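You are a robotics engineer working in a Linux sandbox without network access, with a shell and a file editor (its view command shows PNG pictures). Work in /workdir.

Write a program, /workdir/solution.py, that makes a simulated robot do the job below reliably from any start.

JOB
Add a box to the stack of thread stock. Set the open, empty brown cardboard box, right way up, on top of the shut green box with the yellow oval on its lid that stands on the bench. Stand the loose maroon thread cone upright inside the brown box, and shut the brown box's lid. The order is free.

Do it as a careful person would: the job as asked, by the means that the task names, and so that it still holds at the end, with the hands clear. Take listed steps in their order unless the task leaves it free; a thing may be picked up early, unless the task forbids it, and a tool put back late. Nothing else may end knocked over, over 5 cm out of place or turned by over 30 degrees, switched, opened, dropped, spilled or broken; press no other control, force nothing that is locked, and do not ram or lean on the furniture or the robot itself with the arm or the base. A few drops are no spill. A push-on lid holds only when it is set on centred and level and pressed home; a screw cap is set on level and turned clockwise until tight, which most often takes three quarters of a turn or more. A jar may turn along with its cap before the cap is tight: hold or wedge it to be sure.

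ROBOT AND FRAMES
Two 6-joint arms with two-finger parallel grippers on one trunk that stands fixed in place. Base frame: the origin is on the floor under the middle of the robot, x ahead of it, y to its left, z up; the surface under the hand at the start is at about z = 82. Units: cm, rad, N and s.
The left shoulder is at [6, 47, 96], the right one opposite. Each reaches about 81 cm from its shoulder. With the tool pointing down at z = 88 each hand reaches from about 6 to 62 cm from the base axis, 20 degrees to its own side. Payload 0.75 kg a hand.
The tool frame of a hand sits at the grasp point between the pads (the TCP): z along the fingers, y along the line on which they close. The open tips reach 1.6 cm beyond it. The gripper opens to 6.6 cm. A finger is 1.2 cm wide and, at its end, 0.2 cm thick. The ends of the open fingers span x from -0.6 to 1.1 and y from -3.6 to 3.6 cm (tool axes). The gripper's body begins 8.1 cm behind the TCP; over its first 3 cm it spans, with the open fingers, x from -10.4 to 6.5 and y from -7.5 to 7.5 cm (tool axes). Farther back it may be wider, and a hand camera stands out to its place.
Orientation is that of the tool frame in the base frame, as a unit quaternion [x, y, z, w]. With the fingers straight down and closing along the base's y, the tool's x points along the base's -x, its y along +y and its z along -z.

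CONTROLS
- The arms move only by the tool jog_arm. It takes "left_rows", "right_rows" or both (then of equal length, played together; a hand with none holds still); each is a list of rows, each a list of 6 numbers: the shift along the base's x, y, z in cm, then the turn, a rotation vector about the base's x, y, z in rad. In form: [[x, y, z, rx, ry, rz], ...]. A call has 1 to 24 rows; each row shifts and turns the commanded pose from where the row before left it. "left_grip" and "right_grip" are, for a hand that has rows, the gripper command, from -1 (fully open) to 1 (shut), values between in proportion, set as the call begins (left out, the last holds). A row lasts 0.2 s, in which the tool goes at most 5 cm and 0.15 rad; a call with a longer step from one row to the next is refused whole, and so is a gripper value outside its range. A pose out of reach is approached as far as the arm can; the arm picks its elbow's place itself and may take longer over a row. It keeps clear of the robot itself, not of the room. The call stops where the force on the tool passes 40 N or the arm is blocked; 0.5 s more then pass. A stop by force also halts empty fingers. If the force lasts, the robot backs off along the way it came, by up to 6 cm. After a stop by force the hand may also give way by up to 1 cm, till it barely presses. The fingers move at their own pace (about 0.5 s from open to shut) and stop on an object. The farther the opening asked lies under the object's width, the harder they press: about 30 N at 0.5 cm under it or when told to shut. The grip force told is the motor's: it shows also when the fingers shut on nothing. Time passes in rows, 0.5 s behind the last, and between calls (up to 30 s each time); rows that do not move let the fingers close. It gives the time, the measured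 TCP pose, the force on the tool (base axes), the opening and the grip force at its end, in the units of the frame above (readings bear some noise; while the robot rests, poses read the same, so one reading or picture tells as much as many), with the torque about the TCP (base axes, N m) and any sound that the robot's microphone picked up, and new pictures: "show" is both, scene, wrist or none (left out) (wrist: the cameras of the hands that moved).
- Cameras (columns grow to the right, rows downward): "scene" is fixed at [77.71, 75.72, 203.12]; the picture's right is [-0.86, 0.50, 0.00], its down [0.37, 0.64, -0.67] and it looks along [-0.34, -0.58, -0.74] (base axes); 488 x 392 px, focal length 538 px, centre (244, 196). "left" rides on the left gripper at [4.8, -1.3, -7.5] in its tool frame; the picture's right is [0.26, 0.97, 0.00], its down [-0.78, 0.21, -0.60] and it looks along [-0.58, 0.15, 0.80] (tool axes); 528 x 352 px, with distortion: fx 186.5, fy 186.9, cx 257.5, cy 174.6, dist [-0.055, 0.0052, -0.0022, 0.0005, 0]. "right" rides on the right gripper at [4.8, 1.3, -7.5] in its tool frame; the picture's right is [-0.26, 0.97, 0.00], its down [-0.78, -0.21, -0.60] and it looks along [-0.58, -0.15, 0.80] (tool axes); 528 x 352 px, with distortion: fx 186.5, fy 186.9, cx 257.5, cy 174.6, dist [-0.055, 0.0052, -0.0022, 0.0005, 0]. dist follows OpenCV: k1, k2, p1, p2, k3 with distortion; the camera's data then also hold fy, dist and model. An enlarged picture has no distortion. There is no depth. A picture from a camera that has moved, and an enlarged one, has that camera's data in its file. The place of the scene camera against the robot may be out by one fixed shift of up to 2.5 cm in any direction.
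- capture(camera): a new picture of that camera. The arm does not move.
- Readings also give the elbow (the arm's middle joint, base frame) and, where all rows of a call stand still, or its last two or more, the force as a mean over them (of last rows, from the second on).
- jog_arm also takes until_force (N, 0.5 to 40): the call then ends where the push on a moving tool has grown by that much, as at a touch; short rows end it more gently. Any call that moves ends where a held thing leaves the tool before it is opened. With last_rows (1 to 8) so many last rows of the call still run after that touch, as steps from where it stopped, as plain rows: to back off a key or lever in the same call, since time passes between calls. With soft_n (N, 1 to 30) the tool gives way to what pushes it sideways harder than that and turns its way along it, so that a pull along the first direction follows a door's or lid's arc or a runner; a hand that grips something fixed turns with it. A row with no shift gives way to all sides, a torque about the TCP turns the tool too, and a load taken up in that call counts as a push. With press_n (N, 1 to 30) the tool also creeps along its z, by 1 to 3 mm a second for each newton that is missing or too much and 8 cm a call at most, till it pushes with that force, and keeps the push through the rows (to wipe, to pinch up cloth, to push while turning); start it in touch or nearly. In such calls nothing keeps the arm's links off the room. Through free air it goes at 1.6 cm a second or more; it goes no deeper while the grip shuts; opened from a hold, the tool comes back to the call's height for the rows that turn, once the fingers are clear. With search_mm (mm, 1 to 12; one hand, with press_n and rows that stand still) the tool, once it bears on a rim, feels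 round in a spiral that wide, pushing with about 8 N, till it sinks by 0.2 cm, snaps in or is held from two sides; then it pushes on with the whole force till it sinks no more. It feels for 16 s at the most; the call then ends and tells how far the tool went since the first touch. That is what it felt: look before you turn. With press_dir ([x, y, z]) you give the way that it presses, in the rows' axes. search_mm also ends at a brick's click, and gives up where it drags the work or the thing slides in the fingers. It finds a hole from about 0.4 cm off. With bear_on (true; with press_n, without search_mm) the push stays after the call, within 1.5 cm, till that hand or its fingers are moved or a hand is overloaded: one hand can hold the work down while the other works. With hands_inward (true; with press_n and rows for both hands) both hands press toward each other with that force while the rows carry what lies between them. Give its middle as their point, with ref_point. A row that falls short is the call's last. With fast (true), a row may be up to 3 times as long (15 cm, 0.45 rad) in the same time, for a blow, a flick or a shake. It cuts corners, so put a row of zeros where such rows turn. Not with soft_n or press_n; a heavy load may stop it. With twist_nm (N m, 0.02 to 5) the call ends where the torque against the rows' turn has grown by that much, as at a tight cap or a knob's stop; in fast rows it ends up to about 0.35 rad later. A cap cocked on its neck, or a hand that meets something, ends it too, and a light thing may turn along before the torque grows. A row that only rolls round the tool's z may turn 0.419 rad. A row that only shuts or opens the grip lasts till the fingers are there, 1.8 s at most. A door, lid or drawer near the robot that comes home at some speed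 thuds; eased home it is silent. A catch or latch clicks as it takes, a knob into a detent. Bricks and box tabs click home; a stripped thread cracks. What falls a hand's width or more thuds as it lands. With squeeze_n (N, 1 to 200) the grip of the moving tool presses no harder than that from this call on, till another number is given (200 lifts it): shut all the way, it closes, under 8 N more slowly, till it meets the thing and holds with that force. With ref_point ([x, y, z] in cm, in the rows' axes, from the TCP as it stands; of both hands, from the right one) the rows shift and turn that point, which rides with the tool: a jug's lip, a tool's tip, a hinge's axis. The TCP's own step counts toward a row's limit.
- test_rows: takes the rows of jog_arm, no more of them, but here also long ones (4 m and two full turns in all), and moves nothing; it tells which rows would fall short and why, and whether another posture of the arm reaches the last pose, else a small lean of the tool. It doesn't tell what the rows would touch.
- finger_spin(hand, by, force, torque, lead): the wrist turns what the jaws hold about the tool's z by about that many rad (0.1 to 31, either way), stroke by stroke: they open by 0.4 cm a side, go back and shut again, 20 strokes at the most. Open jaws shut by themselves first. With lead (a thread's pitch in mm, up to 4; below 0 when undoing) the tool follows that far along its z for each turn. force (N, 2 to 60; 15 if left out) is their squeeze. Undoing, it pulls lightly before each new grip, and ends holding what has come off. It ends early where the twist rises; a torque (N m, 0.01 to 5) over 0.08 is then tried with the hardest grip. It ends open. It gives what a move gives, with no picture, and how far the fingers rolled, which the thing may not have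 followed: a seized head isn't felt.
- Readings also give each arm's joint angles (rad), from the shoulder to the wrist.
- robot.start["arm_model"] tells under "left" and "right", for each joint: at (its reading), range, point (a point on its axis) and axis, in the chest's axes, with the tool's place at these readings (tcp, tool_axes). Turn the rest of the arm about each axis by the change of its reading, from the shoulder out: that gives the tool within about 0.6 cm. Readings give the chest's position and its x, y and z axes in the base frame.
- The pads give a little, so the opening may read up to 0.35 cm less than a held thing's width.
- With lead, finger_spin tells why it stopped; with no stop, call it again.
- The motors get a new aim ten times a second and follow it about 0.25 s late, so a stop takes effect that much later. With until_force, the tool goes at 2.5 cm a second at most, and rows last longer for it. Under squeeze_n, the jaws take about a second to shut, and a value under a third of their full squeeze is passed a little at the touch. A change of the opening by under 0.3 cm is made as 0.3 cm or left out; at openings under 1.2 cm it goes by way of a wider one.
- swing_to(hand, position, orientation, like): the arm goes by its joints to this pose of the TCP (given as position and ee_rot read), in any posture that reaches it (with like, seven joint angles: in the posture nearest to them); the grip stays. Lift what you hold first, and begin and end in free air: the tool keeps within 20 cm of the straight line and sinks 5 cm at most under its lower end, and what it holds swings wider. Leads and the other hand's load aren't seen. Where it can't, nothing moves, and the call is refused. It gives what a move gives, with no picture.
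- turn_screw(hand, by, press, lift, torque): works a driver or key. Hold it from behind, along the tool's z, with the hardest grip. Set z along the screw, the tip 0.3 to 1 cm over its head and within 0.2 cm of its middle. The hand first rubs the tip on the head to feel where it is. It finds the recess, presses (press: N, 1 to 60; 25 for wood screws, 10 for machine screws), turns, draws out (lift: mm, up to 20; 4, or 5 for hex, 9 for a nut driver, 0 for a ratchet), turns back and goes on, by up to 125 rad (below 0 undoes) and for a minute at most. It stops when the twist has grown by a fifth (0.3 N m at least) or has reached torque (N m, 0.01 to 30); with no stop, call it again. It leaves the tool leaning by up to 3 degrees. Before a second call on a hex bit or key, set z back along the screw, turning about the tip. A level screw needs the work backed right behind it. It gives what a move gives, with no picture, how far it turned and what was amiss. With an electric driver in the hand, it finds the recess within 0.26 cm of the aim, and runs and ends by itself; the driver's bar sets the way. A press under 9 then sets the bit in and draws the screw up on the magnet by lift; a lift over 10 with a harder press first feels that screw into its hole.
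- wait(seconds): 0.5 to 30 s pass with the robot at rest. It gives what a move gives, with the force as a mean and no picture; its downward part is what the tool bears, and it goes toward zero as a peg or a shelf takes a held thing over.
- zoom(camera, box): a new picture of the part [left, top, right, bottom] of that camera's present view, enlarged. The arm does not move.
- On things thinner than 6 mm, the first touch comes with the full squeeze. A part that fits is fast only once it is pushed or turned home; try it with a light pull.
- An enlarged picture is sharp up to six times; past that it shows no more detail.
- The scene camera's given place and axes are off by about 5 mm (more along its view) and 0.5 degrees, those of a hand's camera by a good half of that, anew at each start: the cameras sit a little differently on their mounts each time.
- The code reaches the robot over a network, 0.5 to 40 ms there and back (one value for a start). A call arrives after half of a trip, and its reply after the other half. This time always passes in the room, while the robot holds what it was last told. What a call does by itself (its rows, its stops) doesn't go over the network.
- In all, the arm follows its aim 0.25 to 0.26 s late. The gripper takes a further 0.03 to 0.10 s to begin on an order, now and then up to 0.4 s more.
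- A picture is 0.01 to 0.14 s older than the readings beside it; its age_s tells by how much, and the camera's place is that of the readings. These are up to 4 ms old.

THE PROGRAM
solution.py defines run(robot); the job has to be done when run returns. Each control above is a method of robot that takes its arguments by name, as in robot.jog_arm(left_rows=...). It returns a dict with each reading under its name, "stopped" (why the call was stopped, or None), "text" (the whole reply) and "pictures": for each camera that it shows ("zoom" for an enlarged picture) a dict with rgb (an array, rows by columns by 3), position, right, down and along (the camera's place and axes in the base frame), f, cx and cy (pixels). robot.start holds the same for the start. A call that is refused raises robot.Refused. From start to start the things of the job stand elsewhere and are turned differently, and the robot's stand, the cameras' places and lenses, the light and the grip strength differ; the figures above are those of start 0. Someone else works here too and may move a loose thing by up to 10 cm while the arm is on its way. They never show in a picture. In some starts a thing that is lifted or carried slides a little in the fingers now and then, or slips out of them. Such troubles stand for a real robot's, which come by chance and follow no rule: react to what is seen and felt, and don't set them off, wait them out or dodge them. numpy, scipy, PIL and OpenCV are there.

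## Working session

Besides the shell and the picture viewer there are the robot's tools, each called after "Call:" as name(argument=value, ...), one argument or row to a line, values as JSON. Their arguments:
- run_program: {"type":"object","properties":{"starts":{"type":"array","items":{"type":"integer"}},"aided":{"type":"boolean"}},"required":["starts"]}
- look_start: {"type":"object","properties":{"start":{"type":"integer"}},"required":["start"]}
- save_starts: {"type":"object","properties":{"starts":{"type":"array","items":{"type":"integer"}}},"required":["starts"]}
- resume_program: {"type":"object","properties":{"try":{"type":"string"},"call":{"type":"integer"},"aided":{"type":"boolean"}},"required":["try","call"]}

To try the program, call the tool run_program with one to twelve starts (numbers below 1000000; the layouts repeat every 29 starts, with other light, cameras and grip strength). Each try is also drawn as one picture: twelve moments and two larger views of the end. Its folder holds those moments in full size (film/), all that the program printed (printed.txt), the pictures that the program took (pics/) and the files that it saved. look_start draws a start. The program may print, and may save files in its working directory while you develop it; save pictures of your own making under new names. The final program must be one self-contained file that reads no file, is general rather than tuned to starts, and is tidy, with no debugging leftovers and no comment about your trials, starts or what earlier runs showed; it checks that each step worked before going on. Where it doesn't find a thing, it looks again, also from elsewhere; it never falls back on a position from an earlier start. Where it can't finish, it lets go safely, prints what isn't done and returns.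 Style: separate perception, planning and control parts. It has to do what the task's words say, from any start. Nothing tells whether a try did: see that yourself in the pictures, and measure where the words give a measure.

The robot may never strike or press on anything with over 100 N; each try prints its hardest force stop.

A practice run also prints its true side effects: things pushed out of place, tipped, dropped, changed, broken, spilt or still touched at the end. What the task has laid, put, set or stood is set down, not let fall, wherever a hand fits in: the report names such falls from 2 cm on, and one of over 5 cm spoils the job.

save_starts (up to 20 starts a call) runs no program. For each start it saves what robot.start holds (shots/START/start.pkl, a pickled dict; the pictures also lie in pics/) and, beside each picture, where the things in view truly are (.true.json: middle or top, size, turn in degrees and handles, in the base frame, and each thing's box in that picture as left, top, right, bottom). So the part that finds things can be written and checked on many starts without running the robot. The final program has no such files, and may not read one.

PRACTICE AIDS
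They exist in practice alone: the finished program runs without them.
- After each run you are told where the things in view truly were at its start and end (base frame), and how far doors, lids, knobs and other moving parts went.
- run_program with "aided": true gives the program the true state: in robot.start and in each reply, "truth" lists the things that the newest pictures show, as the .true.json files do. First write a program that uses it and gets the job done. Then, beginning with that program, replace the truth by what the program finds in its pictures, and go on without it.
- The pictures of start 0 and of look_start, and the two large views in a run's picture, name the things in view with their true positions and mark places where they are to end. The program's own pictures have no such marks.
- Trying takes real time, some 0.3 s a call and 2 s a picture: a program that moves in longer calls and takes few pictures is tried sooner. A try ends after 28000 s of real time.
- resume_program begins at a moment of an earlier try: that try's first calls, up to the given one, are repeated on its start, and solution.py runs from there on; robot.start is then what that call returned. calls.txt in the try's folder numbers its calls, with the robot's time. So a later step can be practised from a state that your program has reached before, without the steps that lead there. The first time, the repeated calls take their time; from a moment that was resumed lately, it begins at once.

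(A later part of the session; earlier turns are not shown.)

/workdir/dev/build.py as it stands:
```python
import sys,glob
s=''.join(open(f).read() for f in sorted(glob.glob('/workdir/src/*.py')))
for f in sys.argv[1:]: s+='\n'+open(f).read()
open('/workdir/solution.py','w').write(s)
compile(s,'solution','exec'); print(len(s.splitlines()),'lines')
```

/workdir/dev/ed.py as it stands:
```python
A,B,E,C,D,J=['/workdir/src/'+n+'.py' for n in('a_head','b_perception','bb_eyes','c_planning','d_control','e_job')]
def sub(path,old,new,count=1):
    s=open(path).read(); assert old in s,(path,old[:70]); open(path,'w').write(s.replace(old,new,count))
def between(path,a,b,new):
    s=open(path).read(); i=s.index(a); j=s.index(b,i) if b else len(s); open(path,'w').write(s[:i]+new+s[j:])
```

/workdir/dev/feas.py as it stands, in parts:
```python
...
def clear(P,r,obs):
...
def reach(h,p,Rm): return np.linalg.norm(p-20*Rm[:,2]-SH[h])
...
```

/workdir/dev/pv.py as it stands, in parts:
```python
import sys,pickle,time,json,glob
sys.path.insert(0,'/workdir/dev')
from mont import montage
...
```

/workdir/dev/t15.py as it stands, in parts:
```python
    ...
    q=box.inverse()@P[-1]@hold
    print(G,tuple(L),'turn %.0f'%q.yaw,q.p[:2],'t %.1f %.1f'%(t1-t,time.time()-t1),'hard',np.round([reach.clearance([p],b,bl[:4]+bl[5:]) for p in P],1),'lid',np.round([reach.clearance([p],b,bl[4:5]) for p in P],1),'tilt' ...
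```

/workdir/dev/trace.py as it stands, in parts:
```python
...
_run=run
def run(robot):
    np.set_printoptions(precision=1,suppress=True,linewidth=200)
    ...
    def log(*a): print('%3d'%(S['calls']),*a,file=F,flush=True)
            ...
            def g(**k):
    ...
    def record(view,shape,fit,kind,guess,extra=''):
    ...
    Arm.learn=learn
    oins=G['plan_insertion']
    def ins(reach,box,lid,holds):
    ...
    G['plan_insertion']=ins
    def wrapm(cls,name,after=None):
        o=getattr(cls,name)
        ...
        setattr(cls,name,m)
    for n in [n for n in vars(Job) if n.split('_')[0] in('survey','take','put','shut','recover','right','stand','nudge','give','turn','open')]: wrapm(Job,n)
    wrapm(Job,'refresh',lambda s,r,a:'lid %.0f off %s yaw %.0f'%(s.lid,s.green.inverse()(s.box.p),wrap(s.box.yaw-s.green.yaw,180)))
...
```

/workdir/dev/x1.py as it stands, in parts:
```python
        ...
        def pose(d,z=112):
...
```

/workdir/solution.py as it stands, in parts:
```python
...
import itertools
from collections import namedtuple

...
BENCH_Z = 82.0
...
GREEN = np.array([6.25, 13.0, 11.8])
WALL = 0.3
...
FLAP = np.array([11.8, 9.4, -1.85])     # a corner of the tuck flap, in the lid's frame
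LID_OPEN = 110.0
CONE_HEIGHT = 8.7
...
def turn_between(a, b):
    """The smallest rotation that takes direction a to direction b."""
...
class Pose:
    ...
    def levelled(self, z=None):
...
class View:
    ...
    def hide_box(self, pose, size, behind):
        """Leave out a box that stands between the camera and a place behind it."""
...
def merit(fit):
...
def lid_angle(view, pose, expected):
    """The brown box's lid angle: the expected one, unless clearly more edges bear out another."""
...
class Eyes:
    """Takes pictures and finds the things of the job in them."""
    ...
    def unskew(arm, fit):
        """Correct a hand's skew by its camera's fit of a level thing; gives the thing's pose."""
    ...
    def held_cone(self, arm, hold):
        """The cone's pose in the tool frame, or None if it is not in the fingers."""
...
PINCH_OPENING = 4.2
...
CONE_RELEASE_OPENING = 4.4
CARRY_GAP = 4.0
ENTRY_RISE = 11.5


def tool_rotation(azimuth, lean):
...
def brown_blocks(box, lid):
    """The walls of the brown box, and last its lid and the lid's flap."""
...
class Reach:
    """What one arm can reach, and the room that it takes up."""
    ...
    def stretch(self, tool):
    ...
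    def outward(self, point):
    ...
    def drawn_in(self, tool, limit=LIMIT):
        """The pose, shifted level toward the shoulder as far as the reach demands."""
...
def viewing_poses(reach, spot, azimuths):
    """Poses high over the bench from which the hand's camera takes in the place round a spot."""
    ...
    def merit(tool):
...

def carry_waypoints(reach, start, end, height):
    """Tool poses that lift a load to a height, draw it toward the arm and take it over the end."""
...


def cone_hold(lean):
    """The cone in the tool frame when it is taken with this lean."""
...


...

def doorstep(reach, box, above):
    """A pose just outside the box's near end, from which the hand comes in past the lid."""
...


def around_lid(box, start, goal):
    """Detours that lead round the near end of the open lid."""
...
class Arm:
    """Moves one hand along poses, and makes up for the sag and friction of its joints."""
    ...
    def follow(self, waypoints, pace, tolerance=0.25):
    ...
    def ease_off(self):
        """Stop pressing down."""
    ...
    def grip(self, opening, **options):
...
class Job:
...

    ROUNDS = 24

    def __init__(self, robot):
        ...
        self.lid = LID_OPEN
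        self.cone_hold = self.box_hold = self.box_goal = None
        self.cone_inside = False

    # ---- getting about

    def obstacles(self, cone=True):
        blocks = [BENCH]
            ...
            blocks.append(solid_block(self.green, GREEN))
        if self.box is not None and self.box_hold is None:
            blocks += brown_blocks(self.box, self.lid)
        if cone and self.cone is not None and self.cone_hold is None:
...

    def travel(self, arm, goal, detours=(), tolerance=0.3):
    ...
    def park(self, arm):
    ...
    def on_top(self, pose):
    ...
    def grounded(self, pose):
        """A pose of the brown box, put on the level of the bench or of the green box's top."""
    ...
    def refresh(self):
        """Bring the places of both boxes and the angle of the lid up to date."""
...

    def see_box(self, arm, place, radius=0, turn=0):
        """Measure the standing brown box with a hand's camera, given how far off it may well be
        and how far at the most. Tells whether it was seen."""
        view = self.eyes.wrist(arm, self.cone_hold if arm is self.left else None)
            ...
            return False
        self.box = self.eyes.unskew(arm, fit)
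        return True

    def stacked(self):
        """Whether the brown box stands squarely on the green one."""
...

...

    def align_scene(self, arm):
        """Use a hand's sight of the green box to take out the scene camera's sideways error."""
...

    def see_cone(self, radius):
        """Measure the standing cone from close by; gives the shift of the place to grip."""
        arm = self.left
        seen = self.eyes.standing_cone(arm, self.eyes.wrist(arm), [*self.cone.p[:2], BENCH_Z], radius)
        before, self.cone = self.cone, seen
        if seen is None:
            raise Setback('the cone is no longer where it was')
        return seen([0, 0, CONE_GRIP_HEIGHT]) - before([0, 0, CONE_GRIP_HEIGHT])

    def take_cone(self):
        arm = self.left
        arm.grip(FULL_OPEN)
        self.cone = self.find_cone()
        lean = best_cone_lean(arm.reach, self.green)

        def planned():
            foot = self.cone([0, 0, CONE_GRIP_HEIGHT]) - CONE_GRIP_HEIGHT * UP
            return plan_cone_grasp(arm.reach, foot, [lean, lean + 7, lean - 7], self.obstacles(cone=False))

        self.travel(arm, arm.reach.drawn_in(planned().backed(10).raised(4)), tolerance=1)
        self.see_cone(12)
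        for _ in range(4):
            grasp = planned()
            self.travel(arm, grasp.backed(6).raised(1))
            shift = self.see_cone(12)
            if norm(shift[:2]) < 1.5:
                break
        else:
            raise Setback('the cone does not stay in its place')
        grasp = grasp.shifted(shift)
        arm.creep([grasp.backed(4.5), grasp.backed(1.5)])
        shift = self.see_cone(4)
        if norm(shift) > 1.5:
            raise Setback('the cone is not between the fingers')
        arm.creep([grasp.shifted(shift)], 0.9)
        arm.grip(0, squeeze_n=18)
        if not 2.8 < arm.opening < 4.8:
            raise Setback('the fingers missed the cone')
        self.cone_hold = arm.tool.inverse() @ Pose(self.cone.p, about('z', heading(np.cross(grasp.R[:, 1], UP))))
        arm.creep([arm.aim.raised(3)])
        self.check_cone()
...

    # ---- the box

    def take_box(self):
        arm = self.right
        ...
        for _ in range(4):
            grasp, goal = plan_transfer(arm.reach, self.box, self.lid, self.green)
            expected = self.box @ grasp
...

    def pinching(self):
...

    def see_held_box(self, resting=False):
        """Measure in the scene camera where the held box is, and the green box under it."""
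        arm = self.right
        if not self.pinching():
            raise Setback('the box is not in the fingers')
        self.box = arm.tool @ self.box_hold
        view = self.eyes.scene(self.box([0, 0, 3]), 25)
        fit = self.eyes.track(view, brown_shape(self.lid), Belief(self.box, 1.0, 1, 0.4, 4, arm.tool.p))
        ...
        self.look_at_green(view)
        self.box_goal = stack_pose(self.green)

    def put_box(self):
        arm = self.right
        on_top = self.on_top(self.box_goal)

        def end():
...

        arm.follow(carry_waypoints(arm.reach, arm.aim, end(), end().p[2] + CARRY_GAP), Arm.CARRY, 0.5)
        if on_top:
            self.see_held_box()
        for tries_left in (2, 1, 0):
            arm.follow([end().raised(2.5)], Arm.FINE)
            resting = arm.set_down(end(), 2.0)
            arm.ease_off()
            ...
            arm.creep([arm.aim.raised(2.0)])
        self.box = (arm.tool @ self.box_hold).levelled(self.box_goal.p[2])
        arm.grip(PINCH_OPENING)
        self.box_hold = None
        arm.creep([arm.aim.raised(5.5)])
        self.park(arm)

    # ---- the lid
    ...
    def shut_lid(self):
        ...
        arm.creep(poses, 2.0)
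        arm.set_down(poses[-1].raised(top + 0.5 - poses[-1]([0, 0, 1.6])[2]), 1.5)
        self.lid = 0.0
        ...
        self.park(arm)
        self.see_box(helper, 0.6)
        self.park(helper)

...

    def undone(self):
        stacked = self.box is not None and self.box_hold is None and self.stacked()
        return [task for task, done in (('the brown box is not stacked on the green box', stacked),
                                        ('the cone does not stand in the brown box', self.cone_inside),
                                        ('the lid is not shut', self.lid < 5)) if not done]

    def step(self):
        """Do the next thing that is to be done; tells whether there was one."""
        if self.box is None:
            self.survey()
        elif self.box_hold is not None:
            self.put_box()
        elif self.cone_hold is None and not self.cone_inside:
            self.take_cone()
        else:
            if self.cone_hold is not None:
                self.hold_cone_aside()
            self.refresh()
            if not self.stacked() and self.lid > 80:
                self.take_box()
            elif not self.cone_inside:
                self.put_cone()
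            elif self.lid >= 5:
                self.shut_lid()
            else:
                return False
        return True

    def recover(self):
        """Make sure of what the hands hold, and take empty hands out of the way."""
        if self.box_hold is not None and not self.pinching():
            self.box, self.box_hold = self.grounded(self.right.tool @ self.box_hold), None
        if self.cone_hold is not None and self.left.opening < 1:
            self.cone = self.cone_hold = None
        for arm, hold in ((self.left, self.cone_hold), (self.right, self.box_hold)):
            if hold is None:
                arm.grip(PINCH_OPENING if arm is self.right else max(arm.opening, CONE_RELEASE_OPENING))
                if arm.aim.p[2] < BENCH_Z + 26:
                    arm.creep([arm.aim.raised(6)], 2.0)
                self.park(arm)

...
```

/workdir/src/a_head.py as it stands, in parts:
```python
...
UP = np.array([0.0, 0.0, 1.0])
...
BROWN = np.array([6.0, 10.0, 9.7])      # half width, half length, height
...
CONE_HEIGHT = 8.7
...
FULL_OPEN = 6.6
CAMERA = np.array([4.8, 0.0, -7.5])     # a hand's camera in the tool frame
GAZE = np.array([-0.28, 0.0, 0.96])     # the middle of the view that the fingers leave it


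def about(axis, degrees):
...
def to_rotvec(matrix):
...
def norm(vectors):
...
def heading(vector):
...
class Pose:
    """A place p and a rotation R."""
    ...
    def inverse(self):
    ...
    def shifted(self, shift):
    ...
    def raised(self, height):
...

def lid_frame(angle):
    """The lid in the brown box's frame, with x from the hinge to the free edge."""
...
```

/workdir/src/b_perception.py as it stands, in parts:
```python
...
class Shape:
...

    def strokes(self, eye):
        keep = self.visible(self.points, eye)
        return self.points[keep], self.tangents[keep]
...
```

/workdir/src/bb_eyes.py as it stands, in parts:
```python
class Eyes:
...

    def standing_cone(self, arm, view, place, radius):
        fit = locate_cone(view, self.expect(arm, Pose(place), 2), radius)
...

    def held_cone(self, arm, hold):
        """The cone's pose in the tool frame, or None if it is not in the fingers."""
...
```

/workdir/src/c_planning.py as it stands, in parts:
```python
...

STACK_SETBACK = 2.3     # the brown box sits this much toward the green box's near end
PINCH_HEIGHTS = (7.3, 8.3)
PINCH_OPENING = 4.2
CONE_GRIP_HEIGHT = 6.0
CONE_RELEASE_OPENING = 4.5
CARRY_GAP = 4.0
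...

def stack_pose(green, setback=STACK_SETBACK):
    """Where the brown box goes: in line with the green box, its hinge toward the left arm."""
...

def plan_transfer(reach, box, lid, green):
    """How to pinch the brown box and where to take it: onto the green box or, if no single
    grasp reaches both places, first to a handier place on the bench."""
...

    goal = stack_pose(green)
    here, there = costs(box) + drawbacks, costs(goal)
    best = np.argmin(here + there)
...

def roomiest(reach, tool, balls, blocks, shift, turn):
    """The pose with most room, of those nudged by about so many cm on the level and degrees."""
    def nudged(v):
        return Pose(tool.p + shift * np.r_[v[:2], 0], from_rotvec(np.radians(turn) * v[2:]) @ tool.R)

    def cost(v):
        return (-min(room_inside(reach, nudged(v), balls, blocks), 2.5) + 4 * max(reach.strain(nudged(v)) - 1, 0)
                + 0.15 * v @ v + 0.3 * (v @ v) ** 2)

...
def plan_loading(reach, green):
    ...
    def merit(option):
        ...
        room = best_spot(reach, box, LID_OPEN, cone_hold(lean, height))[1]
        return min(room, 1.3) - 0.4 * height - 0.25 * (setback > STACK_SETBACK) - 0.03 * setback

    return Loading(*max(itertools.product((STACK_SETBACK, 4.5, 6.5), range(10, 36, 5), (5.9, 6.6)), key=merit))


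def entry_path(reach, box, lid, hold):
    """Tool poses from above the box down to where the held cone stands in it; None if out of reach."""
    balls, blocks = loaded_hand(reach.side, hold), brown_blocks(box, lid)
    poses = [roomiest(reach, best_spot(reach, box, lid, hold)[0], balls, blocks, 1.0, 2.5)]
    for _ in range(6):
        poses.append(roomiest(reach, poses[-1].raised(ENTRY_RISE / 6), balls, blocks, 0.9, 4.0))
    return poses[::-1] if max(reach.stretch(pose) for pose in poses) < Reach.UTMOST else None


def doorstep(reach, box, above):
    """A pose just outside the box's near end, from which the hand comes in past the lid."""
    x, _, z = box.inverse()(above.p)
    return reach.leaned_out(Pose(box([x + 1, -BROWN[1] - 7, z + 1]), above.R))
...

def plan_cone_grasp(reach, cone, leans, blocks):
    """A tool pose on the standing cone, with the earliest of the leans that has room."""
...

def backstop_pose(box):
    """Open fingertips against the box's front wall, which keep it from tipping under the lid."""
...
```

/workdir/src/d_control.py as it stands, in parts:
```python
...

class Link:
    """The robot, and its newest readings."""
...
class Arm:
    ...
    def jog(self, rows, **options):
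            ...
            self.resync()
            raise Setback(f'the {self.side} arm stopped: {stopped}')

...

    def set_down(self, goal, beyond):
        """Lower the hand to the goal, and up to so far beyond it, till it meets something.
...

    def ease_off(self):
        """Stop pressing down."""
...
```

View /workdir/start0/pics/000_scene.png

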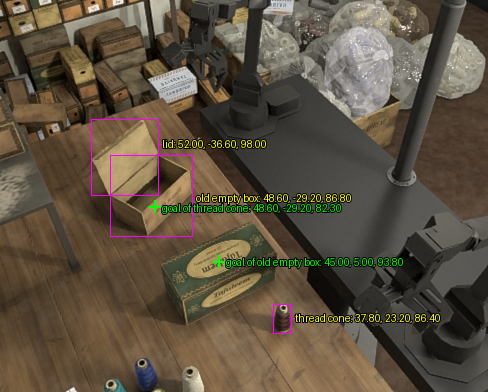

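```bash
cd /workdir; cp -r src src_v2; cat > dev/e1.py <<'EOF'
import sys; sys.path.insert(0,'/workdir/dev')
from ed import *
# ---------------- geometry
sub(A,'''def lid_frame(angle):''','''def middle(cone):
    return cone([0, 0, CONE_HEIGHT / 2])


def lid_frame(angle):''')
# ---------------- perception
sub(B,'''    def strokes(self, eye):
        keep = self.visible(self.points, eye)''','''    def screens(self, spot, eye):
        """The corners of each panel that has the spot on one side and the eye on the other."""
        return [corner + (rectangle(0.5, 0.5) + [0.5, 0.5, 0]) @ np.linalg.inv(to_panel)
                for corner, to_panel in self.panels if np.prod(([spot, eye] - corner) @ to_panel[:, 2]) < 0]

    def strokes(self, eye):
        keep = self.visible(self.points, eye)''')
between(E,'    def standing_cone','    def held_cone','''    def loose_cone(self, arm, view, place, radius):
        """The cone, standing or lying, near a place and on its level; None if it is not seen."""
        fit = locate_cone(view, self.expect(arm, Pose(place), 2), radius)
        if fit.score < self.SURE:
            fallen = locate_cone(view, self.expect(arm, lying(*place), 2), radius + 4, range(0, 360, 15))
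            if fallen.score > max(fit.score + 0.08, self.FOUND):
                return fallen.pose
        return fit.pose if fit.score > self.FOUND - 0.02 else None

    def cone_in_box(self, arm, box, lid, place):
        view = self.wrist(arm)
        for corners in brown_shape(lid).screens(*box.inverse()([place, view.origin])):
            view.hide(box(corners), 2)
        return self.loose_cone(arm, view, place, 6)

''')
s=open(E).read()+'''
    def held_box(self, arm, hold, lid):
        """The brown box's pose in the tool frame, which may have slid down; None if it is not seen."""
        view, shape = self.wrist(arm), brown_shape(lid)
        belief = Belief(arm.tool @ hold, 0.6, 1, 1.5, 5, arm.tool.p)
        fit = max((refine(view, shape, belief.pose.raised(-drop), belief) for drop in (0, 1, 2, 3)), key=merit)
        return arm.tool.inverse() @ fit.pose if fit.score > self.KEPT else None
'''
open(E,'w').write(s)
# ---------------- planning
sub(C,'''STACK_SETBACK = 2.3     # the brown box sits this much toward the green box's near end
''','''SETBACKS = (2.3, 4.5, 6.5)      # while it is filled, the brown box may sit this much toward the robot
''')
sub(C,'CONE_GRIP_HEIGHT = 6.0\n','')
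sub(C,'def stack_pose(green, setback=STACK_SETBACK):','def stack_pose(green, setback):')
sub(C,'''def plan_transfer(reach, box, lid, green):
    """How to pinch the brown box and where to take it: onto the green box or, if no single''','''def plan_transfer(reach, box, lid, green, goal):
    """How to pinch the brown box and where to take it: to the goal on the green box or, if no single''')
sub(C,'''    goal = stack_pose(green)
    here,''','''    here,''')
sub(C,'(setback > STACK_SETBACK)','(setback > SETBACKS[0])')
sub(C,'itertools.product((STACK_SETBACK, 4.5, 6.5), range','itertools.product(SETBACKS, range')
between(C,'def plan_cone_grasp','def backstop_pose','''def awkwardness(reach, tools, balls, blocks):
    """The cost of passing through some poses: for straining the arm and for coming close to things."""
    strain = max(reach.strain(tool) for tool in tools)
    room = reach.clearance(tools, balls, blocks)
    return strain ** 2 + 30 * max(strain - 1, 0) + max(3 - room, 0) ** 2 + 30 * max(0.8 - room, 0)


def plan_standing(reach, start, hold, spot, blocks):
    """The tool pose that stands the held cone on a spot, when coming from the start; and its cost."""
    balls = hand_balls(reach.side, FULL_OPEN)

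    def cost(tool):
        way = [blend(start.raised(8), tool.raised(8), share) for share in (0.25, 0.5, 0.75, 1)]
        return (awkwardness(reach, way + [tool, tool.backed(7)], balls, blocks)
                + 0.3 * norm(to_rotvec(tool.R @ start.R.T)))

    tool = min((standing(*spot, yaw) @ hold.inverse() for yaw in range(0, 360, 15)), key=cost)
    return tool, cost(tool)


def plan_cone_grasp(reach, cone, loading, spot, blocks):
    """A tool pose on the cone: if it stands, as the loading asks; if it lies, such that it can be
    stood up on the spot."""
    balls = hand_balls(reach.side, FULL_OPEN)
    if cone.tilt < 45:
        place, ahead = cone([0, 0, loading.height]), heading(cone.p - reach.shoulder)
        options = [(Pose(place, tool_rotation(ahead + turn, loading.lean + change)), abs(turn) / 100 + drawback)
                   for change, drawback in ((0, 0), (7, 3), (-7, 6)) for turn in range(-90, 91, 10)]
    else:
        cone = lying(*middle(cone)[:2], middle(cone)[2] - 1.9, heading(cone.R[:, 2]))
        grasps = [Pose([-0.4, 0, 4.5], tool_rotation(0, lean) @ about('z', roll))
                  for lean in range(30, 101, 10) for roll in (0, 180)]
        options = [(cone @ grasp, plan_standing(reach, cone @ grasp, grasp.inverse(), spot, blocks)[1])
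                   for grasp in grasps]
        balls = balls[balls[:, 2] < -2.5]

    def cost(option):
        tool, drawback = option
        return drawback + awkwardness(reach, [tool, tool.backed(3), tool.backed(7), tool.raised(5)], balls, blocks)

    return min(options, key=cost)[0]


def lookouts(reach, box, lid, spot, blocks):
    """Poses from which a hand's camera looks into the brown box, each with the share that it
    sees of a cone standing on the spot."""
    shape, balls = brown_shape(lid), hand_balls(reach.side, FULL_OPEN)
    cone = box.inverse()(spot) + np.linspace(0.5, CONE_HEIGHT, 12)[:, None, None] * UP + 2 * circle(6)
    ahead = heading(spot - reach.shoulder)
    options = []
    for turn, lean, gaze, distance in itertools.product(range(-60, 61, 15), range(0, 41, 8), (4, 16), (19, 23, 27)):
        R = tool_rotation(ahead + turn, lean)
        eye = spot + 5 * UP - distance * R @ about('y', -gaze)[:, 2]
        tool = Pose(eye - R @ CAMERA, R)
        if reach.strain(tool) < 1 and reach.clearance([tool], balls, blocks) > 2.5:
            share = shape.visible(cone.reshape(-1, 3), box.inverse()(eye)).mean()
            options.append((share - 0.01 * distance + 0.004 * (lean + gaze), tool))
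    return options


def plan_push(reach, box, wall, way, blocks):
    """The tool poses in which the open fingertips touch a wall of the brown box, given by its
    outward normal in the box's frame, and have pushed it some way; and their cost."""
    balls = hand_balls(reach.side, FULL_OPEN)
    out = box.R @ wall

    def poses(lean):
        R = tool_rotation(heading(-out), lean)
        touch = Pose(box(wall * BROWN + 4.5 * UP) - R @ [-0.3, 0, 1.6], R)
        return touch, touch.shifted(-way * out)

    def cost(lean):
        touch, end = poses(lean)
        return awkwardness(reach, [touch.shifted(6 * out + 3 * UP), touch, end], balls, blocks) + abs(lean - 50) / 40

    lean = min(range(35, 76, 5), key=cost)
    return poses(lean), cost(lean)


''')
sub(A,'GAZE = np.array([-0.28, 0.0, 0.96])     # the middle of the view that the fingers leave it\n','')
# ---------------- control
sub(D,'''class Link:''','''class Bump(Setback):
    """The hand met something."""


class Link:''')
sub(D,'''            raise Setback(f'the {self.side} arm stopped: {stopped}')''','''            raise (Setback if 'held thing' in stopped else Bump)(f'the {self.side} arm stopped: {stopped}')''')
between(D,'    def set_down','    def ease_off','''    def set_down(self, goal, early, beyond):
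        """Lower the hand till it meets something, which it may do so far before or beyond the
        goal. Tells whether it did."""
        try:
            self.creep([goal.raised(min(early, self.aim.p[2] - goal.p[2]))], 1.2)
            while self.aim.p[2] > goal.p[2] - beyond - 0.5:
                self.glide(self.aim.raised(-0.5), self.FINE)
                if self.error()[2] < -0.6:
                    return True
        except Bump:
            return True
        return False

''')
EOF
python dev/e1.py; grep -h STOPPED runs/*/trace.txt | sed 's/^ *[0-9]* *//' | sort | uniq -c
```

```text
      4 STOPPED stopped in row 1 (right hand): the force on the tool passed its limit at 40 N (the readings are from after the stop); the commanded pose is now the measured one
      1 STOPPED stopped in row 2 (left hand): the force on the tool passed its limit at 40 N (the readings are from after the stop); the commanded pose is now the measured one
      1 STOPPED stopped in row 4 (left hand): the held thing left the tool; the commanded pose is now the measured one
      1 STOPPED stopped in row 5 (left hand): the held thing left the tool; the commanded pose is now the measured one
      1 STOPPED stopped in row 6 (left hand): the held thing left the tool; the commanded pose is now the measured one
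      1 STOPPED stopped in row 9 (left hand): the force on the tool passed its limit at 40 N (the readings are from after the stop) (hand on the other arm); the commanded pose is now the measured one
```

```bash
cd /workdir; cat > dev/e2.py <<'EOF'
import sys; sys.path.insert(0,'/workdir/dev')
from ed import *
sub(A,'from collections import namedtuple','from collections import Counter, namedtuple')
between(C,'def carry_waypoints','def cone_hold','''def carry_waypoints(reach, start, end):
    """Three tool poses that lift a load, draw it toward the arm if it goes high, and take it over the end."""
    top = start.raised(max(end.p[2] + CARRY_GAP - start.p[2], 2.5))
    if top.p[2] - start.p[2] > 8:
        top = reach.drawn_in(top.shifted(-3 * reach.outward(top.p)), reach.LIMIT - 3)
    return [start.raised(2.5), reach.drawn_in(top), Pose([*end.p[:2], top.p[2]], end.R)]


''')
sub(C,'''def roomiest(reach, tool, balls, blocks, shift, turn):
    """The pose with most room, of those nudged by about so many cm on the level and degrees."""''','''def roomiest(reach, tool, balls, blocks, turn, rises=(0,)):
    """The pose with most room, also when raised, of those nudged by about a cm on the level and
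    by about so many degrees."""''')
sub(C,'Pose(tool.p + shift * np.r_[v[:2], 0]','Pose(tool.p + np.r_[v[:2], 0]')
sub(C,'''        return (-min(room_inside(reach, nudged(v), balls, blocks), 2.5) + 4 * max(reach.strain(nudged(v)) - 1, 0)
                + 0.15 * v @ v + 0.3 * (v @ v) ** 2)''','''        poses = [nudged(v).raised(rise) for rise in rises]
        room = min(room_inside(reach, pose, balls, blocks) for pose in poses)
        return -min(room, 2.5) + 4 * max(reach.strain(poses[-1]) - 1, 0) + 0.15 * v @ v + 0.3 * (v @ v) ** 2''')
between(C,'def entry_path','def doorstep','''def entry_path(reach, box, lid, hold):
    """Tool poses from above the box down to where the held cone stands in it; None if out of reach.
    The last stretch is plumb, so that the opened fingers can go back along it past the cone."""
    balls, blocks = loaded_hand(reach.side, hold), brown_blocks(box, lid)
    bottom = roomiest(reach, best_spot(reach, box, lid, hold)[0], balls, blocks, 2.5, (0, PLUMB_RISE))
    poses = [bottom, bottom.raised(PLUMB_RISE)]
    for _ in range(5):
        poses.append(roomiest(reach, poses[-1].raised((ENTRY_RISE - PLUMB_RISE) / 5), balls, blocks, 4.0))
    return poses[::-1] if max(reach.stretch(pose) for pose in poses) < Reach.UTMOST else None


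''')
sub(C,'ENTRY_RISE = 11.5\n','ENTRY_RISE = 11.5\nPLUMB_RISE = 3.0\n')
between(C,'def plan_push','def backstop_pose','''def plan_push(reach, box, goal, wall, blocks):
    """The tool poses in which the open fingertips stand off, touch, and have pushed to its goal,
    a wall of the brown box that is given by its outward normal; and their cost."""
    balls = hand_balls(reach.side, FULL_OPEN)

    def poses(lean):
        R = tool_rotation(heading(-wall), lean)
        touch = Pose(wall * BROWN + 4.5 * UP - R @ [-0.3, 0, 1.6], R)
        return box @ touch.shifted(6 * wall + 3 * UP), box @ touch, goal @ touch

    def cost(lean):
        return awkwardness(reach, poses(lean), balls, blocks) + abs(lean - 50) / 40

    lean = min(range(35, 76, 5), key=cost)
    return poses(lean), cost(lean)


''')

# ---------------- job
sub(J,'''    ROUNDS = 24
''','''    ROUNDS, REPEATS, PUSHES = 36, 4, 4
''')
sub(J,'''        self.cone_hold = self.box_hold = self.box_goal = None
        self.cone_inside = False
''','''        self.loading = self.cone_hold = self.box_hold = self.box_goal = None
        self.cone_inside = False
        self.pushes = 0
''')
sub(J,'''    def obstacles(self, cone=True):''','''    def obstacles(self, cone=True, box=True):''')
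sub(J,'''        if self.box is not None and self.box_hold is None:
            blocks += brown''','''        if box and self.box is not None and self.box_hold is None:
            blocks += brown''')
sub(J,'''    def see_box(self, arm, place, radius=0, turn=0):''','''    def see_box(self, arm, place, radius=0, turn=0, lid=False):''')
sub(J,'''        and how far at the most. Tells whether it was seen."""''','''        and how far at the most, and its lid if asked. Tells whether it was seen."""''')
sub(J,'''        self.box = self.eyes.unskew(arm, fit)
        return True
''','''        if lid:
            self.lid = lid_angle(view, fit.pose, self.lid)
        self.box = self.eyes.unskew(arm, fit)
        return True
''')
between(J,'    def stacked(self)','    def align_scene','''    def stands_within(self, setback, across, along, turn):
        """Whether the brown box stands on the green one, this close to a place."""
        off = stack_pose(self.green, setback).inverse() @ self.box
        return self.on_top(self.box) and abs(off.p[0]) < across and abs(off.p[1]) < along and abs(off.yaw) < turn

    # ---- the cone

    @property
    def spare_spot(self):
        """A place on the bench beside the green box, clear of the lid of the stacked box."""
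        return self.green.p + [-3, 28, 0]

    def find_cone(self):
        arm, centre = self.left, self.green.p + [0, 22, 0]
        spots = [(centre + shift, azimuth) for shift, azimuth in (
            ([0, 0, 0], 0), ([0, 0, 0], -60), ([0, 20, 0], -20), ([15, 0, 0], -30), ([-8, -12, 0], -50))]
        if self.cone is not None:
            spots.insert(0, (np.r_[self.cone.p[:2], BENCH_Z], heading(self.cone.p - arm.reach.shoulder)))
        for spot, azimuth in spots:
            for pose in viewing_poses(arm.reach, spot, [azimuth]):
                self.travel(arm, pose, tolerance=1)
                if arm.sighted is None:
                    self.align_scene(arm)
                view = self.eyes.wrist(arm)
                view.hide_box(self.green, GREEN, spot)
                cone = self.eyes.loose_cone(arm, view, spot, 22)
                if cone is not None:
                    return cone
        raise Setback('the cone is not to be seen')

''')
between(J,'    def see_cone(self','    # ---- the box\n','''    def see_cone(self, radius):
        """Measure the loose cone from close by; gives how far it has shifted, or None if that is much."""
        arm, before = self.left, self.cone
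        seen = self.eyes.loose_cone(arm, self.eyes.wrist(arm), np.r_[middle(before)[:2], BENCH_Z], radius)
        if seen is None:
            raise Setback('the cone is no longer where it was')
        self.cone, shift = seen, middle(seen) - middle(before)
        return shift if norm(shift[:2]) < 1.5 and seen.R[:, 2] @ before.R[:, 2] > 0.97 else None

    def take_cone(self):
        arm = self.left
        arm.grip(FULL_OPEN)
        self.cone = self.find_cone()
        self.loading = self.loading or plan_loading(arm.reach, self.green)

        def planned():
            return plan_cone_grasp(arm.reach, self.cone, self.loading, self.spare_spot, self.obstacles(cone=False))

        self.travel(arm, arm.reach.drawn_in(planned().backed(10).raised(4)), tolerance=1)
        self.see_cone(12)
        for _ in range(4):
            grasp = planned()
            self.travel(arm, grasp.backed(6).raised(1))
            shift = self.see_cone(12)
            if shift is not None:
                break
        else:
            raise Setback('the cone does not stay in its place')
        grasp = grasp.shifted(shift)
        arm.creep([grasp.backed(4.5), grasp.backed(1.5)])
        shift = self.see_cone(4)
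        if shift is None or norm(shift) > 1.5:
            raise Setback('the cone is not between the fingers')
        arm.creep([grasp.shifted(shift)], 0.9)
        arm.grip(0, squeeze_n=18)
        if not self.gripping():
            raise Setback('the fingers missed the cone')
        self.cone_hold = arm.tool.inverse() @ self.cone
        arm.creep([arm.aim.raised(3)])
        self.check_cone()

    def gripping(self):
        return 1.2 < self.left.opening < 4.8

    def check_cone(self):
        """Measure how the cone sits in the fingers."""
        if not self.gripping():
            raise Setback('the cone is not in the fingers')
        seen = self.eyes.held_cone(self.left, self.cone_hold) or self.cone_hold
        meant = cone_hold(self.loading.lean, self.loading.height)
        self.cone_hold = Pose(seen.p, turn_between(meant.R[:, 2], seen.R[:, 2]) @ meant.R)

    def held_askew(self):
        """Whether the cone sits in the fingers too far from the way that the loading asks."""
        return self.cone_hold.R[:, 2] @ cone_hold(self.loading.lean, self.loading.height).R[:, 2] < 0.95

    def release_cone(self, goal, early, beyond, opening):
        arm = self.left
        arm.set_down(goal, early, beyond)
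        arm.ease_off()
        arm.grip(opening)
        self.cone, self.cone_hold = arm.tool @ self.cone_hold, None

    def stand_cone(self):
        """Stand the held cone on the bench, to be taken anew."""
        arm = self.left

        def goal():
            return plan_standing(arm.reach, arm.aim, self.cone_hold, self.spare_spot, self.obstacles())[0]

        self.travel(arm, goal().raised(5))
        self.check_cone()
        self.release_cone(goal(), 2.0, 1.5, FULL_OPEN)
        arm.creep([arm.aim.backed(4).raised(1), arm.aim.backed(8).raised(4)])

    def hold_cone_aside(self):
        spot = self.spare_spot + 4 * UP
        pose = standing(*spot, heading(spot - self.left.reach.shoulder)) @ self.cone_hold.inverse()
        if norm(pose.p - self.left.aim.p) > 3:
            self.travel(self.left, pose, tolerance=1.5)

    def plan_entry(self):
        """The hand's way into the brown box, in the box's frame."""
        path = entry_path(self.left.reach, self.box, self.lid, self.cone_hold)
        if path is None:
            raise Setback('the inside of the box is out of reach')
        return [self.box.inverse() @ pose for pose in path]

    def put_cone(self):
        arm = self.left
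        self.park(self.right)
        self.check_cone()
        above = self.box @ self.plan_entry()[0]
        self.travel(arm, doorstep(arm.reach, self.box, above), around_lid(self.box, arm.aim, above))
        if not self.see_box(arm, 1.2, 11, 24):
            raise Setback('the box is not in front of the cone')
        path = self.plan_entry()
        try:
            arm.follow([self.box @ path[0]], Arm.CARRY)
            self.check_cone()
            self.see_box(arm, 0.6)
            path = self.plan_entry()
            arm.follow([self.box @ path[0]], Arm.FINE)
            arm.creep([self.box @ pose for pose in path[1:3]])
            self.see_box(arm, 0.4)
            arm.creep([self.box @ pose for pose in path[3:-1]])
            self.release_cone(self.box @ path[-1], 1.8, 0.3, CONE_RELEASE_OPENING)
        except Setback:
            self.note_losses()
            raise
        finally:
            poses = [self.box @ pose for pose in path[::-1]]
            arm.creep([pose for pose in poses if pose.p[2] > arm.aim.p[2] + 1], 1.4)
            arm.follow([doorstep(arm.reach, self.box, poses[-1])], Arm.CARRY, 1)
        self.cone_inside = self.look_inside(presume=True)

    def over_box(self, cone):
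        return cone is not None and (np.abs(self.box.inverse()(cone.p)[:2]) < BROWN[:2]).all()

    def look_inside(self, presume=False):
        """Whether the cone stands in the brown box; as presumed, if it is not seen from any side."""
        spot = self.box([*self.box.inverse()(self.cone.p)[:2], WALL])
        arms, visited = (self.left, self.right), []
        options = [(share - 0.1 * (arm is self.right), arm, pose) for arm in arms
                   for share, pose in lookouts(arm.reach, self.box, self.lid, spot, self.obstacles())]
        for _, arm, pose in sorted(options, key=lambda option: -option[0]):
            if len(visited) < 3 and all(norm(pose(CAMERA) - eye) > 6 for eye in visited):
                visited.append(pose(CAMERA))
                self.park(self.right if arm is self.left else self.left)
                arm.grip(FULL_OPEN)
                self.travel(arm, pose, around_lid(self.box, arm.aim, pose), 1)
                local = self.box.inverse()(spot)
                self.see_box(arm, 1.0)
                spot = self.box(local)
                seen = self.eyes.cone_in_box(arm, self.box, self.lid, spot)
                if seen is not None and self.over_box(seen):
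                    if seen.tilt > 45:
                        raise Impasse('the cone has fallen over inside the box')
                    return True
        self.cone = None
        return presume

''')
sub(J,'''plan_transfer(arm.reach, self.box, self.lid, self.green)''','''plan_transfer(arm.reach, self.box, self.lid, self.green, self.loading_pose())''')
sub(J,'''    def take_box(self):''','''    def loading_pose(self):
        return stack_pose(self.green, self.loading.setback)

    def take_box(self):''')
sub(J,'''    def see_held_box(self, resting=False):
        """Measure in the scene camera where the held box is, and the green box under it."""
        arm = self.right
        if not self.pinching():
            raise Setback('the box is not in the fingers')
        self.box = arm.tool @ self.box_hold
''','''    def check_box(self):
        """Measure how the box hangs in the fingers."""
        if not self.pinching():
            raise Setback('the box is not in the fingers')
        self.box_hold = self.eyes.held_box(self.right, self.box_hold, self.lid) or self.box_hold

    def see_held_box(self, resting=False):
        """Measure in the scene camera where the held box is, and the green box under it."""
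        arm = self.right
        self.box = arm.tool @ self.box_hold
''')
sub(J,'self.box_goal = stack_pose(self.green)','self.box_goal = self.loading_pose()')
between(J,'''        arm.follow(carry_waypoints''','''        if on_top:
            self.see_held_box()''','''        for leg in range(3):
            arm.follow([carry_waypoints(arm.reach, start, end())[leg]], Arm.CARRY, 0.5 if leg == 2 else 1.2)
            self.check_box()
''')
sub(J,'''        on_top = self.on_top(self.box_goal)
''','''        start, on_top = arm.aim, self.on_top(self.box_goal)
''')
sub(J,'arm.set_down(end(), 2.0)','arm.set_down(end(), 1.8, 2.0)')
sub(J,'''        self.box = (arm.tool @ self.box_hold).levelled(self.box_goal.p[2])
        arm.grip(PINCH_OPENING)
        self.box_hold = None
        arm.creep([arm.aim.raised(5.5)])
        self.park(arm)
''','''        self.release_box()

    def release_box(self):
        arm = self.right
        arm.grip(PINCH_OPENING)
        self.box, self.box_hold = self.grounded(arm.tool @ self.box_hold), None
        arm.creep([arm.aim.raised(5.5)])
        self.park(arm)

    def lower_box(self):
        """Set the held box down where it is."""
        arm = self.right
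        box = arm.tool @ self.box_hold
        over_green = (np.abs(self.green.inverse()(box.p)[:2]) < GREEN[:2]).all()
        arm.set_down(arm.aim.raised(BENCH_Z + over_green * GREEN[2] - box.p[2]), 4.0, 2.0)
        arm.ease_off()
        self.release_box()

    def square_up(self):
        """Push the shut box toward the middle of the green box, along or across it."""
        self.pushes += 1
        off = stack_pose(self.green, 0).inverse() @ self.box
        axis = int(-off.p[1] > abs(off.p[0]))
        wall = np.sign(off.p[axis]) * np.eye(3)[axis]
        change = off.inverse() @ Pose(off.p * (1 - np.abs(wall)) * [1, 1, 0] + off.p[2] * UP)

        def planned(arm):
            return plan_push(arm.reach, self.box, self.box @ change, wall, self.obstacles(box=False))

        arm = min((self.left, self.right), key=lambda arm: planned(arm)[1])
        arm.grip(FULL_OPEN)
        self.travel(arm, planned(arm)[0][0], tolerance=0.5)
        if not self.see_box(arm, 1.2, 6, 18):
            raise Setback('the wall of the box is not in front of the hand')
        (standoff, touch, end), _ = planned(arm)
        arm.follow([touch.shifted(self.box.R @ wall * 2)], Arm.FINE)
        arm.creep([touch, end], 0.7)
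        self.box = self.box @ change
        arm.follow([standoff], Arm.CARRY, 1)
        self.park(arm)
''')
sub(J,'''poses[-1]([0, 0, 1.6])[2]), 1.5)''','''poses[-1]([0, 0, 1.6])[2]), 1.2, 1.5)''')
sub(J,'''        self.see_box(helper, 0.6)
''','''        self.see_box(helper, 0.6, lid=True)
''')
between(J,'    def undone(self)','def run(robot)','''    def undone(self):
        stacked = self.box is not None and self.box_hold is None and self.stands_within(0, 2.5, 4.5, 20)
        return [task for task, done in (('the brown box is not squarely on the green box', stacked),
                                        ('the cone does not stand in the brown box', self.cone_inside),
                                        ('the lid is not shut', self.lid < LID_SHUT)) if not done]

    def next_step(self):
        """The next thing that is to be done, or None."""
        if self.box is None:
            return self.survey
        if self.box_hold is not None:
            return self.put_box
        if self.cone_hold is None and not self.cone_inside:
            self.cone_inside = self.over_box(self.cone) and self.look_inside()
            if not self.cone_inside:
                return self.take_cone
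        if self.cone_hold is not None:
            if self.held_askew():
                return self.stand_cone
            self.hold_cone_aside()
        else:
            self.park(self.left)
        self.park(self.right)
        self.refresh()
        if not self.cone_inside:
            return self.put_cone if self.stands_within(self.loading.setback, 2.2, 2.5, 14) else self.take_box
        if self.lid >= LID_SHUT:
            return self.shut_lid
        off = stack_pose(self.green, 0).inverse()(self.box.p)
        if self.on_top(self.box) and max(abs(off[0]), -off[1]) > 1.2 and self.pushes < self.PUSHES:
            return self.square_up
        return None

    def note_losses(self):
        """Take note of what has left the fingers, and of where it did so."""
        if self.box_hold is not None and not self.pinching():
            self.box, self.box_hold = self.grounded(self.right.tool @ self.box_hold), None
        if self.cone_hold is not None and not self.gripping():
            self.cone, self.cone_hold = Pose([*(self.left.tool @ self.cone_hold).p[:2], BENCH_Z]), None

    def recover(self):
        """Make sure of what the hands hold, and take empty hands out of the way."""
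        self.note_losses()
        for arm, hold, opening in ((self.left, self.cone_hold, FULL_OPEN), (self.right, self.box_hold, PINCH_OPENING)):
            if hold is None:
                arm.grip(opening)
                if arm.aim.p[2] < BENCH_Z + 26:
                    arm.creep([arm.aim.raised(6)], 2.0)
                self.park(arm)

    def let_go(self):
        """Set down what the hands still hold, and take them clear."""
        for _ in range(3):
            try:
                self.note_losses()
                if self.box_hold is not None:
                    self.lower_box()
                if self.cone_hold is not None:
                    self.stand_cone()
                self.recover()
                return
            except (Setback, self.refused) as setback:
                print(f'Setback while letting go: {setback}')

    def work(self):
        """Go from step to step; tells whether that came to its proper end."""
        setbacks, troubled = Counter(), False
        for _ in range(self.ROUNDS):
            try:
                if troubled:
                    self.recover()
                troubled = False
                step = self.next_step()
                if step is None:
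                    return True
                step()
            except (Setback, self.refused) as setback:
                print(f'Setback: {setback}')
                setbacks[str(setback)] += 1
                troubled = True
                if isinstance(setback, Impasse) or setbacks[str(setback)] >= self.REPEATS:
                    break
        return False

    def run(self):
        if not self.work():
            self.let_go()
        undone = self.undone()
        print(f'Not done: {"; ".join(undone)}.' if undone else 'Done.')


''')
sub(A,'LID_OPEN = 110.0','LID_OPEN, LID_SHUT = 110.0, 4.0')
sub(D,'''class Link:''','''class Impasse(Setback):
    """Something has happened that the job has no way to mend."""


class Link:''')
T='/workdir/dev/trace.py'
between(T,"    oins=G['plan_insertion']","    def wrapm","""    oins=G['entry_path']
    def ins(reach,box,lid,hold):
        r=oins(reach,box,lid,hold)
        if r:
            q=box.inverse()@r[-1]@hold; b=loaded_hand('left',hold); bl=brown_blocks(box,lid)
            log('  plan spot',q.p[:2],'turn %.0f lean %.0f'%(q.yaw,np.degrees(np.arccos(-r[-1].R[2,2]))),'room',np.array([room_inside(reach,p,b,bl) for p in r]))
        return r
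    G['entry_path']=ins
    opl=G['plan_loading']
    def pl(*a):
        r=opl(*a); log('  loading',tuple(r)); return r
    G['plan_loading']=pl
    ohb=Eyes.held_box
    def hb(self,arm,hold,lid):
        oref=G['refine']; got=[]
        def ref(view,shape,pose,belief):
            f=oref(view,shape,pose,belief); got.append((view,shape,f,belief)); return f
        G['refine']=ref
        try: r=ohb(self,arm,hold,lid)
        finally: G['refine']=oref
        v,s,f,b=max(got,key=lambda g:merit(g[2])); record(v,s,f,'B',b.pose,'held'+(' REJECTED' if r is None else '')); return r
    Eyes.held_box=hb
""")
sub(T,"'turn','open')]","'turn','open','square','let','lower') or n=='look_inside']")
EOF
python dev/e2.py && python dev/build.py dev/trace.py && python -m pyflakes solution.py 2>&1 | head; cd dev; sed -i 's/reach.clearance(\[p\],b,bl\[:4\]+bl\[5:\])/gap(p(b[:,:3]),b[:,3],bl[:4]+bl[5:])/; s/reach.clearance(\[p\],b,bl\[4:5\])/gap(p(b[:,:3]),b[:,3],bl[4:5])/' t15.py; python t15.py
```

```text
1937 lines
python3.13: No module named pyflakes
(50, 0) (6.5, 25, 5.9) turn 40 [ 2.31 -1.76] t 1.4 1.0 hard [2.3 1.1 0.6 0.8 1.3 0.9 0.6] lid [ 3.4  2.5  1.9  1.4  0.8  0.8 -0.2] tilt [14.  7.  2.] s 57.5
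(50, 5) (6.5, 20, 5.9) turn 29 [ 2.04 -1.51] t 1.7 1.0 hard [2.6 2.1 1.9 1.7 1.9 1.2 1.1] lid [4.  3.3 2.8 2.5 1.8 1.9 0.9] tilt [10.  3.  0.] s 57.0
(45, 0) (6.5, 20, 5.9) turn 30 [ 2.01 -1.71] t 1.7 1.0 hard [2.1 1.9 1.5 1.4 1.8 1.2 1. ] lid [3.5 2.9 2.5 2.3 1.8 1.9 0.9] tilt [12.  4.  1.] s 57.0
(40, 0) (2.3, 20, 5.9) turn 30 [ 1.95 -1.57] t 1.8 1.0 hard [2.2 1.9 1.6 1.5 1.9 1.2 1.1] lid [3.6 3.  2.5 2.3 1.8 2.  0.9] tilt [11.  4.  1.] s 57.0
(50, 10) (2.3, 15, 5.9) turn 20 [ 1.87 -1.86] t 1.9 0.9 hard [2.6 2.1 1.9 2.1 1.9 1.3 1.3] lid [4.  3.4 2.7 2.1 1.8 1.7 0.6] tilt [12.  4.  1.] s 57.0
(45, 5) (2.3, 15, 5.9) turn 20 [ 1.92 -1.84] t 1.7 0.9 hard [2.4 1.9 1.8 2.  1.8 1.3 1.3] lid [3.8 3.2 2.5 2.  1.7 1.6 0.6] tilt [12.  4.  1.] s 57.0
(40, 5) (2.3, 10, 5.9) turn 20 [ 1.43 -1.51] t 1.7 0.9 hard [2.7 2.3 2.1 2.4 2.3 1.8 1.6] lid [4.  3.7 3.3 2.8 2.4 2.3 1.3] tilt [10.  3.  1.] s 57.0
(45, 10) (2.3, 10, 5.9) turn 20 [ 1.43 -1.51] t 1.8 1.0 hard [2.9 2.6 2.4 2.5 2.3 1.8 1.6] lid [4.2 4.  3.7 3.1 2.5 2.3 1.3] tilt [8. 3. 1.] s 57.0
(45, 15) (2.3, 10, 5.9) turn 20 [ 1.43 -1.51] t 1.8 0.9 hard [3.5 2.9 2.5 2.5 2.4 1.8 1.6] lid [4.7 4.3 3.9 3.2 2.7 2.3 1.3] tilt [2. 3. 1.] s 57.0
```

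```bash
cd /workdir; grep -c "" src/*.py solution.py; grep -n "def square_up\|def look_inside\|def work\|class Impasse" src/*.py; python dev/build.py dev/trace.py; ls runs | tail -3
```

```text
src/a_head.py:132
src/b_perception.py:389
src/bb_eyes.py:106
src/c_planning.py:474
src/d_control.py:150
src/e_job.py:551
solution.py:1937
src/d_control.py:14:class Impasse(Setback):
src/e_job.py:282:    def look_inside(self, presume=False):
src/e_job.py:404:    def square_up(self):
src/e_job.py:523:    def work(self):
1937 lines
015_start3
016_start12
017_start12
```

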